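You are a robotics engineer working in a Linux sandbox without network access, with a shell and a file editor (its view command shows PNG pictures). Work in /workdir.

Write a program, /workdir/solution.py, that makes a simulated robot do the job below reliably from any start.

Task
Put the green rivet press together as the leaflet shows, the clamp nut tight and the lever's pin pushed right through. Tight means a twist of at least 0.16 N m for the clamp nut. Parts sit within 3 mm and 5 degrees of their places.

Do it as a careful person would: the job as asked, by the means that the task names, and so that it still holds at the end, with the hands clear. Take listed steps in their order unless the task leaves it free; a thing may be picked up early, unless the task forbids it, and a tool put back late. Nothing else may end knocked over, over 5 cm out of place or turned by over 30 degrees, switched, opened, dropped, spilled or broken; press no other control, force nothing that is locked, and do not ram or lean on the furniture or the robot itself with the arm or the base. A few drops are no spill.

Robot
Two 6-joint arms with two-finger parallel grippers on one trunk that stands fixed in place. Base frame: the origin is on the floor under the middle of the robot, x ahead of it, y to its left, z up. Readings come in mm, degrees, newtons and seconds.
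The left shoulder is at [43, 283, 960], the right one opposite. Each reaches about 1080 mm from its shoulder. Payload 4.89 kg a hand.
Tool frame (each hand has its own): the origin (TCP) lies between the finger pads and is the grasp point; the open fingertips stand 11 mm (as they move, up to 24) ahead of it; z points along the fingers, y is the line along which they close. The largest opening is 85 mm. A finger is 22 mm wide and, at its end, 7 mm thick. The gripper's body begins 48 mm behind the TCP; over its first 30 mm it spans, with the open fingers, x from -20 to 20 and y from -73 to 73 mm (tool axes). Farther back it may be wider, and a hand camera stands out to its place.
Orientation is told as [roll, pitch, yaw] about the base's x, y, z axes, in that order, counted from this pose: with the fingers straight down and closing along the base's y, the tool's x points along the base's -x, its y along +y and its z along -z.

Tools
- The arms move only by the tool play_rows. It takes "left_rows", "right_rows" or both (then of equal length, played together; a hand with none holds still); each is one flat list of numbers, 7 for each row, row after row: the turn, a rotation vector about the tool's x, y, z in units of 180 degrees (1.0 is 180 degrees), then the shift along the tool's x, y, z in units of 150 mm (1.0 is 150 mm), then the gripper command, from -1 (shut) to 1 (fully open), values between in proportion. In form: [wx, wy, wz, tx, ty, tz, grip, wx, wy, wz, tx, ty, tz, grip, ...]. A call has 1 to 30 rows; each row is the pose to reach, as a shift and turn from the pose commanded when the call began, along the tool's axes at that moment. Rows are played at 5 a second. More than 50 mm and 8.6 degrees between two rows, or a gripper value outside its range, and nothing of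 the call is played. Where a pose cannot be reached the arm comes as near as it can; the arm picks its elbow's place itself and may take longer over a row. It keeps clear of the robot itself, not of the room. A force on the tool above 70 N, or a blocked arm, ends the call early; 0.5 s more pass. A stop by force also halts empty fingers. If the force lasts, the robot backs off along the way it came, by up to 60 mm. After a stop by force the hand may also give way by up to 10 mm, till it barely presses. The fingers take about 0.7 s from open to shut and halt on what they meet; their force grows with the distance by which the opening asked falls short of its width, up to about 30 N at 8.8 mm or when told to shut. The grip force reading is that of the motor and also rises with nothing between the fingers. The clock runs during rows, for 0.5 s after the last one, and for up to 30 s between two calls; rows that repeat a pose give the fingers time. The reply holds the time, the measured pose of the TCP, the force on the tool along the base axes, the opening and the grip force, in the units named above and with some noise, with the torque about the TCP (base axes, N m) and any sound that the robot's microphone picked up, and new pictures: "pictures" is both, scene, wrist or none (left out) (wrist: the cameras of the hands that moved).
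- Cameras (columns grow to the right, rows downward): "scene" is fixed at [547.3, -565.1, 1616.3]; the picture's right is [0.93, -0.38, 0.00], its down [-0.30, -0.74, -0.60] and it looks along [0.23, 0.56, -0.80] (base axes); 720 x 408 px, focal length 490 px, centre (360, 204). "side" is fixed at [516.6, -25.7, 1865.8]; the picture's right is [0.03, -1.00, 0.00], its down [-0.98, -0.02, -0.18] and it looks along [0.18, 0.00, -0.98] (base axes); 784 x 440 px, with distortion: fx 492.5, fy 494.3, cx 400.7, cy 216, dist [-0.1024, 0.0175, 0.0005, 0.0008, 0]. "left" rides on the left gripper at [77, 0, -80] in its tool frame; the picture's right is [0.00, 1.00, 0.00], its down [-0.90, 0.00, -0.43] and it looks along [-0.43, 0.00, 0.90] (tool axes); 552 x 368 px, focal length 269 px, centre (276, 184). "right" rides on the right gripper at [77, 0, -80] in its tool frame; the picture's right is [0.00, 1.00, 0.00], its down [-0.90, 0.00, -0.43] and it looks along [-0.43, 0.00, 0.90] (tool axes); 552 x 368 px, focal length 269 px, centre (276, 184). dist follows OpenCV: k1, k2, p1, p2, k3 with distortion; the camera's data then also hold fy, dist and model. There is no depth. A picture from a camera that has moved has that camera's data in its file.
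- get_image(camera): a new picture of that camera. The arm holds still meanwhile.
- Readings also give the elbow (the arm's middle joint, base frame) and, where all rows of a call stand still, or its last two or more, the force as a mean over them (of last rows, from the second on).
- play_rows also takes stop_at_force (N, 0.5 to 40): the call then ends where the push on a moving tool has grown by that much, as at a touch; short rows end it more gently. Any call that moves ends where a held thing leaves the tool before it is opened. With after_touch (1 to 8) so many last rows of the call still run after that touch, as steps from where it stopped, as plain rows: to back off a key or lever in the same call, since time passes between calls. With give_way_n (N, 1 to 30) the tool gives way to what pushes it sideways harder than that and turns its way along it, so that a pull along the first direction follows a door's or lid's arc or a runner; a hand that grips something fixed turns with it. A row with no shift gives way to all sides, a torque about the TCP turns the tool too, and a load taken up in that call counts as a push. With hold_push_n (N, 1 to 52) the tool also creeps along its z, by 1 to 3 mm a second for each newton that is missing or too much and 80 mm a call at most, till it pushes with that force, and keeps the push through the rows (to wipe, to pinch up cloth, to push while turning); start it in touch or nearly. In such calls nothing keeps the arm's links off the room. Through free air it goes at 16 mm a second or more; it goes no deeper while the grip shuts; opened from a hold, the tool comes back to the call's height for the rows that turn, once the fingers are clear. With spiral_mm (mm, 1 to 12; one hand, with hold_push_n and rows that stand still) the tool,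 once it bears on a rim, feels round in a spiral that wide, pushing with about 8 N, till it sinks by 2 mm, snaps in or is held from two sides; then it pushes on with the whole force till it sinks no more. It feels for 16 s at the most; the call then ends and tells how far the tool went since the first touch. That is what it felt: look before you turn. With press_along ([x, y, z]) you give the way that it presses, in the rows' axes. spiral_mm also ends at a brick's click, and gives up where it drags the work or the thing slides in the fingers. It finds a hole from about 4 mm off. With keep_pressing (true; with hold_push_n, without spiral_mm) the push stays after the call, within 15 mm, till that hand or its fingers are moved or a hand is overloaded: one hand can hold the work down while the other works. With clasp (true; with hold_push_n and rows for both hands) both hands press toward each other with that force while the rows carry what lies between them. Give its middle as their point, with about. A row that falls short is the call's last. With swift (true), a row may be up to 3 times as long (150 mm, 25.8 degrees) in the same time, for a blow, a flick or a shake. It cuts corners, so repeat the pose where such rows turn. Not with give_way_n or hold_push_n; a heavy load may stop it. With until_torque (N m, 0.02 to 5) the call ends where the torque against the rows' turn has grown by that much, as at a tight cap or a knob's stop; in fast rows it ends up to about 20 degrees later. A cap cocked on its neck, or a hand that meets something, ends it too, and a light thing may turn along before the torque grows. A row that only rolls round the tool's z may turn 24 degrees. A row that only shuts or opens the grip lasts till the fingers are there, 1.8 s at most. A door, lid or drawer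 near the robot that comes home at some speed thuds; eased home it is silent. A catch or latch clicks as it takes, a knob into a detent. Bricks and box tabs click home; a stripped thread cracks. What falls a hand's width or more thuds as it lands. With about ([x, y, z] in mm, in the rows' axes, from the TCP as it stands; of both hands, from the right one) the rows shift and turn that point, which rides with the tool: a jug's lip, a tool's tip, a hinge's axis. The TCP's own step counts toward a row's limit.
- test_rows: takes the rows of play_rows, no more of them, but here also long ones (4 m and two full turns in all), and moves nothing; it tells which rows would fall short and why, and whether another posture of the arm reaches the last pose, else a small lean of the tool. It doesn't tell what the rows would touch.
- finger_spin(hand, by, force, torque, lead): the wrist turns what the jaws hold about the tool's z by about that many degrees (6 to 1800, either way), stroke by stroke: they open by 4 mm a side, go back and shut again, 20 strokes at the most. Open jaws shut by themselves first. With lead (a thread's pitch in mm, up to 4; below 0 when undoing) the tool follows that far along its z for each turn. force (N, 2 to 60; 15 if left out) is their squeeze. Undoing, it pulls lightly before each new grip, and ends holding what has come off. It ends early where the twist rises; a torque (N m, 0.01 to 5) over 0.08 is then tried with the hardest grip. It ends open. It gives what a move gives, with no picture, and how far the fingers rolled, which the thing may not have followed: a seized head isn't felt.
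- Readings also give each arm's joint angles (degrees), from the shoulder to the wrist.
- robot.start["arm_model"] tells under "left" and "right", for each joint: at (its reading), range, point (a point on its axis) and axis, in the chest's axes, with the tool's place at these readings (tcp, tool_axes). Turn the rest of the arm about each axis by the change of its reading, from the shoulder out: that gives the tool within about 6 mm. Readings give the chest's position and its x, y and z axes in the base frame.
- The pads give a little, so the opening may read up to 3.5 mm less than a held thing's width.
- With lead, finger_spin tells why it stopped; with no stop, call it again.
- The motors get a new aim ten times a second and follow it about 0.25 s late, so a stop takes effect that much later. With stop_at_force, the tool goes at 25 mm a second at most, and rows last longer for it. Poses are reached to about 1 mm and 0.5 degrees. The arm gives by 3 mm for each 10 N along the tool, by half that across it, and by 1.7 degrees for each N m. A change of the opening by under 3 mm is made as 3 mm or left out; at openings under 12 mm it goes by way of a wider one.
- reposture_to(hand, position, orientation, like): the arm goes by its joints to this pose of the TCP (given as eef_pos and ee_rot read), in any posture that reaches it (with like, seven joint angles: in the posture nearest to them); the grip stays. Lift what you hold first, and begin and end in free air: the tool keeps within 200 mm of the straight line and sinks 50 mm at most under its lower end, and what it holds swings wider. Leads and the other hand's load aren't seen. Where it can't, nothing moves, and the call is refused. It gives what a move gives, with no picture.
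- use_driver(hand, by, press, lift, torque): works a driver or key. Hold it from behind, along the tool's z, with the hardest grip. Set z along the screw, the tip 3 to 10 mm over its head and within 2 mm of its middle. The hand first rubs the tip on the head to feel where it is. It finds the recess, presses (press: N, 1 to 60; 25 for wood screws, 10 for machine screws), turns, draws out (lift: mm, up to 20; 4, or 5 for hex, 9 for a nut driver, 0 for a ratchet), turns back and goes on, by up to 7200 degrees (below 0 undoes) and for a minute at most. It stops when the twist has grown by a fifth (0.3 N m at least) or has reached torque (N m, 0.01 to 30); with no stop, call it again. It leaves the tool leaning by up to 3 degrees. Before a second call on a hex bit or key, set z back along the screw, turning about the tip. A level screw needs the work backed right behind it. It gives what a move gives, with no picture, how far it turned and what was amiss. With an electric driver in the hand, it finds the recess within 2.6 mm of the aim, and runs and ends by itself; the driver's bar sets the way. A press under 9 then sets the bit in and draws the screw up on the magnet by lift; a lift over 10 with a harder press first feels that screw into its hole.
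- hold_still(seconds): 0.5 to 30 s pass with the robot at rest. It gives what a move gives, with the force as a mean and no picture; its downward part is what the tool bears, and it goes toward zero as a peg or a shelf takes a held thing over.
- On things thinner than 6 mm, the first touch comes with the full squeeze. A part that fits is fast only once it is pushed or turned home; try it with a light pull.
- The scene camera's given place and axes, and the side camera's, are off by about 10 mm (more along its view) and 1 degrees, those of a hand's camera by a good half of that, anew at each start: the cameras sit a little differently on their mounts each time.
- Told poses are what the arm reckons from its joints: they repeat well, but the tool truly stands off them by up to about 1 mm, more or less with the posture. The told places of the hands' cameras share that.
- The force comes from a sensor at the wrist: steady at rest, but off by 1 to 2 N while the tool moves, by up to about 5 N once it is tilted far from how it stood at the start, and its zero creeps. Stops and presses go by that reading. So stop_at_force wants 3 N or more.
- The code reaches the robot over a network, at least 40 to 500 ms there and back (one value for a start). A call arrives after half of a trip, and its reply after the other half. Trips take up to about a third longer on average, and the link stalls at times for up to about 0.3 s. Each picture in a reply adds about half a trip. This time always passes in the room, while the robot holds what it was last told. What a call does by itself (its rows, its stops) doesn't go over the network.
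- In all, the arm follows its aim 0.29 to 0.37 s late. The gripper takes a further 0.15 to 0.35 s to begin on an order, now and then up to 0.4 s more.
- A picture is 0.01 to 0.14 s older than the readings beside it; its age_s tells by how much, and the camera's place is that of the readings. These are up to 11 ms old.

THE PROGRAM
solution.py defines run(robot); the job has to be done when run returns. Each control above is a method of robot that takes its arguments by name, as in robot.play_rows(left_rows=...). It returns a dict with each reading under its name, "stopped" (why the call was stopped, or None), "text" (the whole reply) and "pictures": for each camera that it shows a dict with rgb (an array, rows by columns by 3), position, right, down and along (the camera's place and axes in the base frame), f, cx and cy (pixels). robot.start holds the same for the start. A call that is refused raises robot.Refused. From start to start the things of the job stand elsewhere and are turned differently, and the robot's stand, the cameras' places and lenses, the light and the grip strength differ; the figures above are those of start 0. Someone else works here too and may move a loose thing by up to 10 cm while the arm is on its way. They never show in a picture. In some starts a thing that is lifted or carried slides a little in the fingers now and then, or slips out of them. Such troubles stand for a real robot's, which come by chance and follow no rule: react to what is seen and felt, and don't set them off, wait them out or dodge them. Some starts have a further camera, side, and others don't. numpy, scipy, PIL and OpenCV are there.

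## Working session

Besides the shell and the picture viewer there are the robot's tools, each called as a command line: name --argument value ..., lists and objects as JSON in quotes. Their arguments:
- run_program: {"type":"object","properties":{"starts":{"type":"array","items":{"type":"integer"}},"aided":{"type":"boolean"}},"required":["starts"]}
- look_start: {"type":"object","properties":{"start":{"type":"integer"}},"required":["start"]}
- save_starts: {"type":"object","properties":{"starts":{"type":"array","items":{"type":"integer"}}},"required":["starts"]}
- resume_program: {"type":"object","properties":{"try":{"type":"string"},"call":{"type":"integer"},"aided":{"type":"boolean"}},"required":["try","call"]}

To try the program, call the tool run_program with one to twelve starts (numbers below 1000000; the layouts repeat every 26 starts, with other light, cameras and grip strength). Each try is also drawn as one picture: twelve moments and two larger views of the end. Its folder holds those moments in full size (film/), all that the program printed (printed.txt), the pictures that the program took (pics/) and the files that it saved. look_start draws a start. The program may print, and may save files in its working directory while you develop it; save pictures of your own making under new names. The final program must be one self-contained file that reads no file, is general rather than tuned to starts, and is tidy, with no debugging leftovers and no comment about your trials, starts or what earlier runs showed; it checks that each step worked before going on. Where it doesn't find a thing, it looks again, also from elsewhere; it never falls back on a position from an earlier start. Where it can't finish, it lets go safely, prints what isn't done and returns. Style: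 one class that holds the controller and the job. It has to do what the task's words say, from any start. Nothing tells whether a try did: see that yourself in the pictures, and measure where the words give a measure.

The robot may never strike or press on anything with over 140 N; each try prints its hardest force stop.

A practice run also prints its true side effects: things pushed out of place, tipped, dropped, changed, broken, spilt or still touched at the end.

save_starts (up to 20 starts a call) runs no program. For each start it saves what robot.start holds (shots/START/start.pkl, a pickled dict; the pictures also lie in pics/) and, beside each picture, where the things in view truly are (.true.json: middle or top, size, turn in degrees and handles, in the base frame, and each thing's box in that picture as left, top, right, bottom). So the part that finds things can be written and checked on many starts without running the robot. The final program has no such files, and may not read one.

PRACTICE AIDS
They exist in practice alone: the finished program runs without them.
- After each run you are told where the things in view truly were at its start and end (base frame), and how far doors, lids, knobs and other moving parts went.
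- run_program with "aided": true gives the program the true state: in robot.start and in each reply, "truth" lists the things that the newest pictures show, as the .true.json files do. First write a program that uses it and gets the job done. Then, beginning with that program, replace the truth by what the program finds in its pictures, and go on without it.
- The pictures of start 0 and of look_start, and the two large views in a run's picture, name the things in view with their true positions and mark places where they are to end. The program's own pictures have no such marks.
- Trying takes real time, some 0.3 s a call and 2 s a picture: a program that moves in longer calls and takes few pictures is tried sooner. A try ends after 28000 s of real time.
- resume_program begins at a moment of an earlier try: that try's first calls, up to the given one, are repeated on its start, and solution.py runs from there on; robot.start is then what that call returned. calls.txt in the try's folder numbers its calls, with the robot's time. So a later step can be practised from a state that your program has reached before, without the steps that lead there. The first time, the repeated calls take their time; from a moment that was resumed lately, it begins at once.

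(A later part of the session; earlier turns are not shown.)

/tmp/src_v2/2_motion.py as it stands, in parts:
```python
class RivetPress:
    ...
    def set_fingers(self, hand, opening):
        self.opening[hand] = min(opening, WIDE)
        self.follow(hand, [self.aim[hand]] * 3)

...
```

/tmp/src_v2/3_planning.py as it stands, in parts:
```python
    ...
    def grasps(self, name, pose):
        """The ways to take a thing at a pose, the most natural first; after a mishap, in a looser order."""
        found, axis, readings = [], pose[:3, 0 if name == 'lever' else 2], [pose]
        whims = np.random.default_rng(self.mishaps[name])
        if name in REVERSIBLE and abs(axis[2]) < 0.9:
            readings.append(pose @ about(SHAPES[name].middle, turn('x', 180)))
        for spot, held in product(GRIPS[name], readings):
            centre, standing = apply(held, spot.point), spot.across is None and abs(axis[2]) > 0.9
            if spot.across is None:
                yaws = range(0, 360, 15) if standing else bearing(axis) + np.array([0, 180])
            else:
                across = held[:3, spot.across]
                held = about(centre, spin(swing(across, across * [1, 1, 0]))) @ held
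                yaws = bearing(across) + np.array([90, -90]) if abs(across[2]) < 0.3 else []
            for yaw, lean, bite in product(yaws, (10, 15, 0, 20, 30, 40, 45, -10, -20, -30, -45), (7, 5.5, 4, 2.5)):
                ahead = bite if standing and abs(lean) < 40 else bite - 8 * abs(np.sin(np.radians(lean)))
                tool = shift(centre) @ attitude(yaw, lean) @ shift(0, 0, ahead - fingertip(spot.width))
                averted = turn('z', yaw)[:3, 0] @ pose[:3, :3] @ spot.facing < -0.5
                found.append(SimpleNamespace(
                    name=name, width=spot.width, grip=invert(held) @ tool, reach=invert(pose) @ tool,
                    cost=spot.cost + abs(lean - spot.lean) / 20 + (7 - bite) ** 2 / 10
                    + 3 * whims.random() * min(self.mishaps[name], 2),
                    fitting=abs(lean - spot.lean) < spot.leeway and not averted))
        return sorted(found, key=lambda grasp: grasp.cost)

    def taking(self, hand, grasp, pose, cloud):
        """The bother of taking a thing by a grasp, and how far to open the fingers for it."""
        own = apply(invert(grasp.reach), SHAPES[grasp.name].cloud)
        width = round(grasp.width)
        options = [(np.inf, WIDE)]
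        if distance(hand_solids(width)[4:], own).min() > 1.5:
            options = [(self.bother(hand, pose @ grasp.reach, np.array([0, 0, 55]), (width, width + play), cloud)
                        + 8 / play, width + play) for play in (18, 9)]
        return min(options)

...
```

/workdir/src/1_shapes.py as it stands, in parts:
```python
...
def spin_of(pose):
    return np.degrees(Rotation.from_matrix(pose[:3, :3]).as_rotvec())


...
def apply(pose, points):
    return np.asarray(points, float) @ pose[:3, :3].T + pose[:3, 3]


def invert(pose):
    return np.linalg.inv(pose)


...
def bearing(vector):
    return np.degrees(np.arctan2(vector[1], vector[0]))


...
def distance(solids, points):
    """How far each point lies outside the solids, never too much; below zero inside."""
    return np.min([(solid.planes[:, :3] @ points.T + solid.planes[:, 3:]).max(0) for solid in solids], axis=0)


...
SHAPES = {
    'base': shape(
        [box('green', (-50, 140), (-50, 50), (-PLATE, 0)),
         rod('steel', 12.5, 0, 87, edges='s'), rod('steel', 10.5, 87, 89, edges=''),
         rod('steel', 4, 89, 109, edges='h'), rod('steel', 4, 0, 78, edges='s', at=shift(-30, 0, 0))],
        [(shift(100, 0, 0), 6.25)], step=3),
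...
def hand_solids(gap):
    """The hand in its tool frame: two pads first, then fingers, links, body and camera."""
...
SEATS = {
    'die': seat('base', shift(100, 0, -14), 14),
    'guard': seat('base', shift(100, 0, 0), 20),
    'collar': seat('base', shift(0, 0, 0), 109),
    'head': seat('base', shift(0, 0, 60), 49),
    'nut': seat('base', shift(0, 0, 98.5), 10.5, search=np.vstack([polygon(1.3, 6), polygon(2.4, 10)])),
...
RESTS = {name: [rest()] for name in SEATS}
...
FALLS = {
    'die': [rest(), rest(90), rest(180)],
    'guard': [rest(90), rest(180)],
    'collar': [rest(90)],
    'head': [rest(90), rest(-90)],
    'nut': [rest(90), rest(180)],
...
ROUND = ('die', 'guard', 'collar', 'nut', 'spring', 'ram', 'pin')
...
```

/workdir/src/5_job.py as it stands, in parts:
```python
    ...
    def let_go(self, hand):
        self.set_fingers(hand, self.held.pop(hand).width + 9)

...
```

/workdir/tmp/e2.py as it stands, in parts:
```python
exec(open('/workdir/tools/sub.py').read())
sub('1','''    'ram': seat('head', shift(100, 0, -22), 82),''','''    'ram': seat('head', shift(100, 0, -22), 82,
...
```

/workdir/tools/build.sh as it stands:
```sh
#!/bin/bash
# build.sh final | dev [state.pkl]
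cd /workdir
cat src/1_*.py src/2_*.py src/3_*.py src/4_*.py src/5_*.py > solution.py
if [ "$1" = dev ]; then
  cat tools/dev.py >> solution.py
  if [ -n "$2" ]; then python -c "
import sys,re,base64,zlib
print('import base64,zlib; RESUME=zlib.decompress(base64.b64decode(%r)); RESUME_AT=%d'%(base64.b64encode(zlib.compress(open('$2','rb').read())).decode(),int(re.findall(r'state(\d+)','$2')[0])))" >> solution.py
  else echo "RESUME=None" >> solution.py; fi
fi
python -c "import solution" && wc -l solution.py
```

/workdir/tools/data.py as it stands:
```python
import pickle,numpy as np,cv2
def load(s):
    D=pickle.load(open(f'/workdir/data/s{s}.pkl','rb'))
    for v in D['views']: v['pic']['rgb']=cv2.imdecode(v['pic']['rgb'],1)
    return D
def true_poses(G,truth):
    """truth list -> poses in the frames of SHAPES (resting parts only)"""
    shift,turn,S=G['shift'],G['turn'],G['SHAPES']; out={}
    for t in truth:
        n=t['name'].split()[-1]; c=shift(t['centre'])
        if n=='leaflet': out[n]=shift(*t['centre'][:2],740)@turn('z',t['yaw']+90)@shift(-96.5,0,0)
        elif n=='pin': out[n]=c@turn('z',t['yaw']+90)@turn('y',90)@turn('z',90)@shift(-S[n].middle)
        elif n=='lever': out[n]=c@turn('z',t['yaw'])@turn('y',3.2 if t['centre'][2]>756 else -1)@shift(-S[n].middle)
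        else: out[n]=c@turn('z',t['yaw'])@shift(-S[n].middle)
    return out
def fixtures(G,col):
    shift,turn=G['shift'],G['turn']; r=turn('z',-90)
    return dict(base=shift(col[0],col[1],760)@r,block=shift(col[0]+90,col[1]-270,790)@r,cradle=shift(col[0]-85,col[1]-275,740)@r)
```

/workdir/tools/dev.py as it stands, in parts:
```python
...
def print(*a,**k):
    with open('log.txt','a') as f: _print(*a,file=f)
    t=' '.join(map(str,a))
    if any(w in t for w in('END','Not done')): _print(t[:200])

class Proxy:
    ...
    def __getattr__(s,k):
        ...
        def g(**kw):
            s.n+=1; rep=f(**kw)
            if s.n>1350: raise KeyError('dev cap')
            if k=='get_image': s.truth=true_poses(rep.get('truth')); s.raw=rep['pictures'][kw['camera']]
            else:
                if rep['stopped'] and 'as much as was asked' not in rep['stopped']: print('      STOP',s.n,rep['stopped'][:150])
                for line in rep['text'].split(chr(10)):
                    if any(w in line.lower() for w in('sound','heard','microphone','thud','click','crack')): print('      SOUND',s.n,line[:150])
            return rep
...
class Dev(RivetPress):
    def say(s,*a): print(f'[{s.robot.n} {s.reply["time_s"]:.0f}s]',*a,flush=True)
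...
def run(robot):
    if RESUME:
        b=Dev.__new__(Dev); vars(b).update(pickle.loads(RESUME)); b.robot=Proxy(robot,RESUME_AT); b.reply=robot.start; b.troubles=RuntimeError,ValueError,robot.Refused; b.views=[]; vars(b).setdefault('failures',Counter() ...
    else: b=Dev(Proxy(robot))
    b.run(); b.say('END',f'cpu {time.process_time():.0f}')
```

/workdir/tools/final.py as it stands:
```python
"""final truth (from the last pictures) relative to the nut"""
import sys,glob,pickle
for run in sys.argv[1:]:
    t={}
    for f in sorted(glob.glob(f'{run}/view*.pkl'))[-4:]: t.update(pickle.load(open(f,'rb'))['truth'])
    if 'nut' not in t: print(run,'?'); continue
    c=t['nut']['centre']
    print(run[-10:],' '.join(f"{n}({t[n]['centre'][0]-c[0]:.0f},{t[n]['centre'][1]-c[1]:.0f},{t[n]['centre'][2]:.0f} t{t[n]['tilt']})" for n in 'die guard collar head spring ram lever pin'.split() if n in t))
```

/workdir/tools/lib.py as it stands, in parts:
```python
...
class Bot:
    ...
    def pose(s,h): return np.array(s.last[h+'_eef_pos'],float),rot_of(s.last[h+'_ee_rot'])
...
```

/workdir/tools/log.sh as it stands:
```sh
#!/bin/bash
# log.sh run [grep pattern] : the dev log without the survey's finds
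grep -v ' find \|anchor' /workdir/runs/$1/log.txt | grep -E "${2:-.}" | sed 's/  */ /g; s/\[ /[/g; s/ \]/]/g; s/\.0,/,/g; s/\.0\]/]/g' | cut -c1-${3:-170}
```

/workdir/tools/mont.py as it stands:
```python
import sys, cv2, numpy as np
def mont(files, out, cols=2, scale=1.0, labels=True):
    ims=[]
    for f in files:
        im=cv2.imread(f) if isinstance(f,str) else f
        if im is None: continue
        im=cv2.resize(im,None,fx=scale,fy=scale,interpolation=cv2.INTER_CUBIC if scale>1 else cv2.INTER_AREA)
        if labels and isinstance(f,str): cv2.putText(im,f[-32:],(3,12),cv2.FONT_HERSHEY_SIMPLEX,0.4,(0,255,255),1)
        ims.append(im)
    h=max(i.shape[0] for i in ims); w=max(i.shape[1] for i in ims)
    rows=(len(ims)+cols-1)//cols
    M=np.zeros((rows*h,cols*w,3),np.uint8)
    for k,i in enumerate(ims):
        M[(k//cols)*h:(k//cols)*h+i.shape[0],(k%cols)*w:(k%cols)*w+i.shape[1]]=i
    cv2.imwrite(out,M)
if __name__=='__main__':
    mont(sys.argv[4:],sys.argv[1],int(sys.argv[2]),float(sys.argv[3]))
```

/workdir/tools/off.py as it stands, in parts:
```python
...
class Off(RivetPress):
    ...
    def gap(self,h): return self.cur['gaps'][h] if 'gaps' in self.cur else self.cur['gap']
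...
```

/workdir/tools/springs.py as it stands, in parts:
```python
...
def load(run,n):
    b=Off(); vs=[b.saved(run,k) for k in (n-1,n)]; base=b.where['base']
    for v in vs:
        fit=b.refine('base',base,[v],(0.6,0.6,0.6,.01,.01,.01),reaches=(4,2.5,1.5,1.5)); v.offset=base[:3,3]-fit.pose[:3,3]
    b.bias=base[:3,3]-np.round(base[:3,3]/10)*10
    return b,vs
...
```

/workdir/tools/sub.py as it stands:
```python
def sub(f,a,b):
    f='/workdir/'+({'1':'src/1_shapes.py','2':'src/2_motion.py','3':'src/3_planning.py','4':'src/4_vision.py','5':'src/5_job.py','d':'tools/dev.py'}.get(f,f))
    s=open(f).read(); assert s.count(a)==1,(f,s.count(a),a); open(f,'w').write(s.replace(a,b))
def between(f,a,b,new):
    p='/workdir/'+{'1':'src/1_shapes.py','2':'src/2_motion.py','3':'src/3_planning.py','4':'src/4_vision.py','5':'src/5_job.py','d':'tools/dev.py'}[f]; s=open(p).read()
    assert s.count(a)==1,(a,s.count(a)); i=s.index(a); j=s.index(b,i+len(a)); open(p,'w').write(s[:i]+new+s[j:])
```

```bash
cd /workdir && export OMP_NUM_THREADS=1 OPENBLAS_NUM_THREADS=1 && for s in 55 58; do tools/log.sh 046_start$s 'plan collar' 150; done; python - <<'EOF'
import pickle,numpy as np
for n in (709,):
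    v=pickle.load(open(f'/workdir/runs/046_start59/view{n:04d}.pkl','rb')); print(v['hand'],v['gaps'],v['tools'][v['hand']].round(2))
import glob
for f in sorted(glob.glob('/workdir/runs/046_start59/view07[1-4]*.pkl')):
    v=pickle.load(open(f,'rb')); print(f[-8:],v['hand'],v['gaps'])
EOF
cat > /tmp/e.py <<'EOF'
exec(open('/workdir/tools/sub.py').read())
sub('3', "@ pose[:3, :3] @ spot.facing < -0.5", "@ held[:3, :3] @ spot.facing < -0.5")
sub('3', """        if distance(hand_solids(width)[4:], own).min() > 1.5:
""", """        if distance(hand_solids(width)[4:], own).min() > 1.5 and distance(hand_solids(width)[:2], own).min() > -3:
""")
sub('5', "self.set_fingers(hand, self.held.pop(hand).width + 9)", "self.set_fingers(hand, max(self.held.pop(hand).width, self.gap(hand)) + 9)")
EOF
python /tmp/e.py; cat > /tmp/d.py <<'EOF'
exec(open('/workdir/tools/off.py').read())
b=Off()
for name in SEATS:
    for r,h in RESTS[name]+FALLS[name]:
        if h>50: continue
        out={}
        for g in b.grasps(name,r):
            if name in ROUND and abs(r[2,2])>.9 and abs(bearing((r@g.reach)[:3,1])-90)>1: continue
            own=apply(invert(g.reach),SHAPES[name].cloud); d=distance(hand_solids(round(g.width))[:2],own).min()
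            T=r@g.reach; lean=round(np.degrees(np.arcsin(T[:3,2]@np.cross(T[:3,1],[0,0,1]))))
            if d<-1: k=(g.width,lean,bool(g.fitting)); out[k]=min(out.get(k,0),round(float(d),1))
        if out: print(name,spin_of(r).round(),' '.join(f'{k[0]}/{k[1]}{"F"*k[2]}:{v}' for k,v in sorted(out.items())))
EOF
python /tmp/d.py
```

```text
[289 801s] plan collar right cost 3.4 open 56 w 38 pick [675.4 -294.3 774.3] yaw 50 lean 40 -> [790.2 183.7 824.1] yaw -90 lean -50 0s
[299 818s] plan collar left cost 3.5 open 56 w 38 pick [853.9 424.6 774.8] yaw -99 lean 40 -> [793.9 67. 824.4] yaw 75 lean -50 1s
left {'left': 32, 'right': 85} [[-6.2000e-01  5.0000e-01  6.1000e-01  6.2427e+02]
 [ 3.5000e-01  8.7000e-01 -3.5000e-01 -2.5411e+02]
 [-7.0000e-01 -0.0000e+00 -7.1000e-01  8.4482e+02]
 [ 0.0000e+00  0.0000e+00  0.0000e+00  1.0000e+00]]
0724.pkl right {'left': 27, 'right': 85}
0727.pkl right {'left': 27, 'right': 85}
0730.pkl right {'left': 27, 'right': 85}
0733.pkl right {'left': 27, 'right': 85}
0737.pkl right {'left': 27, 'right': 85}
0744.pkl left {'left': 85, 'right': 85}
ram [0. 0. 0.] 14/-45:-3.7 14/-30:-3.7 14/-20:-3.7 14/-10:-3.7 14/0:-3.4 14/10:-3.6 14/15:-3.6 14/20:-3.6 14/30:-3.6 14/40:-3.6 14/45:-3.6
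ram [85.  0.  0.] 14/-45:-3.6 14/-30:-2.8 14/30:-2.8 14/40:-3.6 14/45:-3.6
lever [ 0. -1.  0.] 10/-45:-3.4 10/40:-2.4 10/45:-3.4
lever [0. 3. 0.] 10/-45:-2.6 10/40:-1.1 10/45:-2.6
pin [90.  0.  0.] 8/-45:-2.7 8/-30:-1.1 8/30:-1.1 8/40:-2.3 8/45:-2.7
```

```bash
cd /workdir && cat > /tmp/e.py <<'EOF'
exec(open('/workdir/tools/sub.py').read())
sub('3', "own).min() > -3:", "own).min() > -1:")
sub('d', "if s.n>1350: raise KeyError('dev cap')", "if s.n>1200: raise KeyError('dev cap')")
sub('d', "    b.run(); b.say('END'", "    with suppress(KeyError): b.run()\n    b.say('END'")
EOF
python /tmp/e.py; tools/build.sh dev; awk 'length>120' src/*.py
```

```text
1772 solution.py
```

run_program --starts '[59,60,61,62]' --aided true

```text
start 59: the program ran to its end; ended at 2039 s after 867 calls; force stops 0; side effects: none; picture: runs/047_start59/film.png
truly, at the start (base frame, mm): brass rivet die middle [880.0, -170.0, 793.0], turned -90.0 degrees; die guard middle [905.0, 435.0, 749.0], turned -14.0 degrees; column collar middle [834.0, 220.0, 770.0], turned 82.0 degrees; press head middle [762.0, 415.0, 786.0], turned 108.0 degrees; return spring middle [1039.0, -196.0, 755.0], turned 91.0 degrees; press ram middle [637.0, -262.0, 787.0], turned 72.0 degrees; press lever middle [725.0, -63.0, 751.0], turned -31.0 degrees; pivot pin middle [958.0, -321.0, 748.0], turned -85.0 degrees; clamp nut middle [856.0, 294.0, 748.0], turned 70.0 degrees
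truly, at the end (base frame, mm): brass rivet die middle [790.0, 0.0, 763.0], turned -70.0 degrees; die guard middle [790.0, 0.0, 769.0], turned 49.0 degrees; column collar middle [790.0, 100.0, 790.0], turned -15.0 degrees; press head middle [790.0, 60.0, 866.0], turned -90.0 degrees; return spring middle [789.0, 0.0, 864.0], turned 44.0 degrees; press ram middle [789.0, -1.0, 844.0], turned 139.0 degrees; press lever middle [790.0, -67.0, 898.0], turned -90.0 degrees; pivot pin middle [779.0, 35.0, 901.0], turned -89.0 degrees; clamp nut middle [790.0, 100.0, 858.0], turned 21.0 degrees
[867 2039s] END cpu 332

start 60: the program ran to its end; ended at 2031 s after 835 calls; force stops 0; side effects: none; picture: runs/047_start60/film.png
truly, at the start (base frame, mm): brass rivet die middle [880.0, -70.0, 793.0], turned -90.0 degrees; die guard middle [756.0, 591.0, 749.0], turned 3.0 degrees; column collar middle [944.0, -17.0, 770.0], turned 163.0 degrees; press head middle [778.0, 465.0, 786.0], turned -163.0 degrees; return spring middle [931.0, 231.0, 755.0], turned -142.0 degrees; press ram middle [827.0, -1.0, 787.0], turned 177.0 degrees; press lever middle [651.0, 22.0, 751.0], turned 61.0 degrees; pivot pin middle [745.0, -248.0, 748.0], turned -93.0 degrees; clamp nut middle [894.0, 337.0, 748.0], turned 17.0 degrees
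truly, at the end (base frame, mm): 
[835 2031s] END cpu 328

start 61: the program ran to its end; ended at 1971 s after 866 calls; force stops 0; side effects: none; picture: runs/047_start61/film.png
truly, at the start (base frame, mm): brass rivet die middle [880.0, -220.0, 793.0], turned -90.0 degrees; die guard middle [861.0, 223.0, 749.0], turned 65.0 degrees; column collar middle [884.0, 119.0, 770.0], turned -85.0 degrees; press head middle [729.0, 259.0, 786.0], turned 98.0 degrees; return spring middle [665.0, -339.0, 755.0], turned -75.0 degrees; press ram middle [748.0, -421.0, 787.0], turned -63.0 degrees; press lever middle [753.0, -267.0, 751.0], turned 100.0 degrees; pivot pin middle [951.0, -257.0, 748.0], turned -82.0 degrees; clamp nut middle [999.0, 98.0, 748.0], turned 172.0 degrees
truly, at the end (base frame, mm): brass rivet die middle [790.0, -50.0, 763.0], turned -45.0 degrees; die guard middle [790.0, -50.0, 769.0], turned -105.0 degrees; column collar middle [790.0, 50.0, 790.0], turned 131.0 degrees; press head middle [790.0, 10.0, 866.0], turned -90.0 degrees; return spring middle [790.0, -51.0, 864.0], turned 14.0 degrees; press ram middle [791.0, -50.0, 844.0], turned 0.0 degrees; press lever middle [790.0, -116.0, 897.0], turned -90.0 degrees; pivot pin middle [780.0, -14.0, 901.0], turned -90.0 degrees; clamp nut middle [790.0, 50.0, 858.0], turned 171.0 degrees
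[866 1971s] END cpu 334

start 62: the program ran to its end; ended at 2026 s after 894 calls; force stops 0; side effects: none; picture: runs/047_start62/film.png
truly, at the start (base frame, mm): brass rivet die middle [880.0, -120.0, 793.0], turned -90.0 degrees; die guard middle [640.0, 152.0, 749.0], turned -108.0 degrees; column collar middle [900.0, 141.0, 770.0], turned -126.0 degrees; press head middle [723.0, 365.0, 786.0], turned 22.0 degrees; return spring middle [939.0, 259.0, 755.0], turned -127.0 degrees; press ram middle [924.0, -1.0, 787.0], turned -108.0 degrees; press lever middle [725.0, -187.0, 751.0], turned -100.0 degrees; pivot pin middle [893.0, -256.0, 748.0], turned -123.0 degrees; clamp nut middle [886.0, 378.0, 748.0], turned 154.0 degrees
truly, at the end (base frame, mm): brass rivet die middle [790.0, 50.0, 763.0], turned 162.0 degrees; die guard middle [790.0, 51.0, 769.0], turned -58.0 degrees; column collar middle [790.0, 149.0, 790.0], turned 101.0 degrees; press head middle [790.0, 111.0, 866.0], turned -90.0 degrees; return spring middle [791.0, 50.0, 864.0], turned -24.0 degrees; press ram middle [790.0, 50.0, 844.0], turned -111.0 degrees; press lever middle [790.0, -16.0, 897.0], turned -90.0 degrees; pivot pin middle [780.0, 86.0, 901.0], turned -90.0 degrees; clamp nut middle [790.0, 150.0, 858.0], turned 109.0 degrees
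[894 2026s] END cpu 345
```

```bash
cd /workdir; python tools/final.py runs/047*; for s in 59 60 61 62; do echo "== $s"; tools/log.sh 047_start$s 'TROUBLE|PECKS|SOUND|SHORT|push pin|sits.*False|nip' 150; done; tools/log.sh 047_start60 . 170 | tail -5
```

```text
47_start59 die(0,-100,763 t0) guard(0,-100,769 t0) collar(0,0,790 t180) head(0,-40,866 t1) spring(-1,-100,864 t1) ram(-1,-101,844 t1) lever(0,-167,898 t2) pin(-11,-65,901 t90)
runs/047_start60 ?
47_start61 die(0,-100,763 t0) guard(0,-100,769 t0) collar(0,0,790 t0) head(0,-40,866 t1) spring(0,-101,864 t1) ram(1,-100,844 t1) lever(0,-166,897 t3) pin(-10,-64,901 t90)
47_start62 die(0,-100,763 t0) guard(0,-99,769 t0) collar(0,-1,790 t180) head(0,-39,866 t1) spring(1,-100,864 t179) ram(0,-100,844 t2) lever(0,-166,897 t3) pin(-10,-64,901 t90)
== 59
[124 352s] TROUBLE RuntimeError('the die has slipped out') ['bring_near', 'pick', 'check_hold', 'check_hold']
[307 786s] TROUBLE RuntimeError('the left hand was stopped on its way') ['fetch', 'bring_near', 'set_down', 'travel']
[551 1370s] nip True 0 0 0 1 1 0 11 11 13 15 14 17 16 21 20 21 19 21 23 24 27
[648 1581s] push spring PECKS -0.2 2.8 -0.1 [1, -0.5, 1.3]
[820 1960s] push lever PECKS 21.2 -0.3 [1.3, -1.3, -1.6]
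[838 1988s] push pin PECKS 22.2 17.5 2.4 [-8.2, 0.5, 1.6]
== 60
[539 1355s] nip True 0 1 -1 -1 0 1 11 9 14 12 16 16 17 18 18 20 19 20 20 24 16 26
[643 1604s] SHORT [626.8 143.9 982.5] [617.9 79.9 1058.1] time_s: 1603.9 | left_eef_pos: [788.1, 95.6, 898.9] | left_ee_rot: [0.1, -10.5, 88.9] | left
[663 1637s] push spring PECKS 1.1 4.2 1.5 [-0.7, 0, 0.9]
[805 1975s] push pin 1.0 [-8.8, 1.9, 0]
== 61
[537 1288s] nip True -1 -1 -1 -1 -1 -1 15 18 20 20 22 24
[653 1523s] push spring PECKS -0.2 -0.3 -0.2 2.8 2.9 2.9 2.9 2.6 2.7 2.8 2.7 [0.3, -0.4, -1.5]
[653 1523s] TROUBLE RuntimeError('the spring does not go in') ['fit', 'fit', 'insert', 'insert']
[679 1565s] push spring PECKS -0.4 2.6 -0.3 [-0.6, 0.3, -1.4]
[836 1920s] push pin -1.2 [-5.8, 0.4, 0.2]
== 62
[241 618s] sits guard False [0.3 0.4 0.6] sup 0.83 col 0.00 views 1 worth 0.07 least 0.00 err [0.2 -0.8 0.8] true [790, 51, 769] yaw -58 tilt 0
[553 1347s] nip True -4 -3 -3 -3 -3 -4 6 10 10 13 15 14 15 14 19 18 20 21
[569 1371s] TROUBLE RuntimeError('the spring has slipped out') ['lay', 'pick', 'check_hold', 'check_hold']
[662 1554s] push spring PECKS 0.8 3.8 3.9 1.0 [0, -0.1, -0.5]
[857 1961s] push lever PECKS 22.8 23.0 22.9 23.0 22.7 22.6 22.9 0.4 [0.4, 0, -2.8]
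[865 1976s] push pin -1.0 [-3.7, -1.8, -2.6]
[823 2004s] hold lever gap 10.1 F 30.3 shift [0. -0. -0.1] turn [0. 0. 0.] sup 0.73 
[828 2012s] head [-0.1 0.5 60.3] [0. 0.6 -0.5] sup 0.74 
[828 2012s] sits lever True [0.3 0.4 0.1] sup 0.83 col 0.14 views 2 worth 0.17 least 0.00 
The press is put together.
[835 2031s] END cpu 328
```

View /workdir/runs/047_start60/film.png

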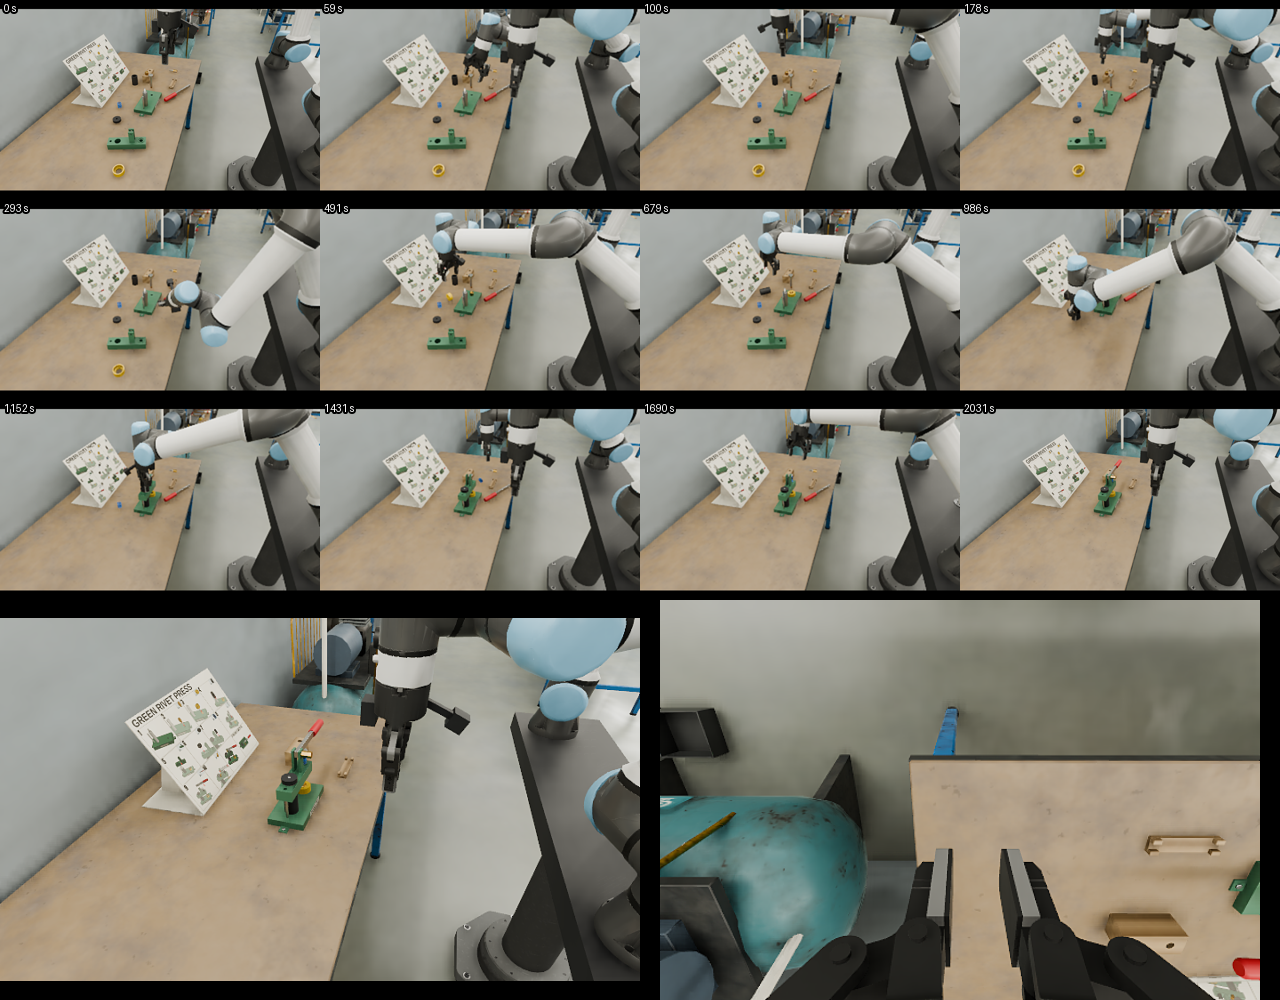

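```bash
cd /workdir && cat tools/build.sh && tools/build.sh final && wc -l solution.py && awk 'length>120' solution.py | wc -l && grep -n -i -E "truth|pickle|open\(|LAY|debug|imwrite|\.save" solution.py; python -c "import ast;ast.parse(open('solution.py').read())"
```

```text
#!/bin/bash
# build.sh final | dev [state.pkl]
cd /workdir
cat src/1_*.py src/2_*.py src/3_*.py src/4_*.py src/5_*.py > solution.py
if [ "$1" = dev ]; then
  cat tools/dev.py >> solution.py
  if [ -n "$2" ]; then python -c "
import sys,re,base64,zlib
print('import base64,zlib; RESUME=zlib.decompress(base64.b64decode(%r)); RESUME_AT=%d'%(base64.b64encode(zlib.compress(open('$2','rb').read())).decode(),int(re.findall(r'state(\d+)','$2')[0])))" >> solution.py
  else echo "RESUME=None" >> solution.py; fi
fi
python -c "import solution" && wc -l solution.py
1622 solution.py
1622 solution.py
0
345:    """The change that best lays the edges on those found, outliers aside, and the share that then fits.
523:        """Plays poses as rows and tells whether they ran to their end."""
529:            self.reply = self.robot.play_rows(**{hand + '_rows': rows}, **options)
669:            options = [(self.bother(hand, pose @ grasp.reach, np.array([0, 0, 55]), (width, width + play), cloud)
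670:                        + 8 / play, width + play) for play in (18, 9)]
725:    def relay(self, name, hands):
747:        return self.relay(nearest, HANDS) if nearest else None
1166:        """Pictures of the press by these hands; they also tell how the head stands in its play on the column."""
1306:            plan = self.relay(name, hands) or self.make_room(name)
1508:        """Leads the head by the lever to the middle of its play, and lowers the lever onto the ram."""
1582:        """Puts what the hands hold back where it lay or, failing that, on whatever is beneath."""
```

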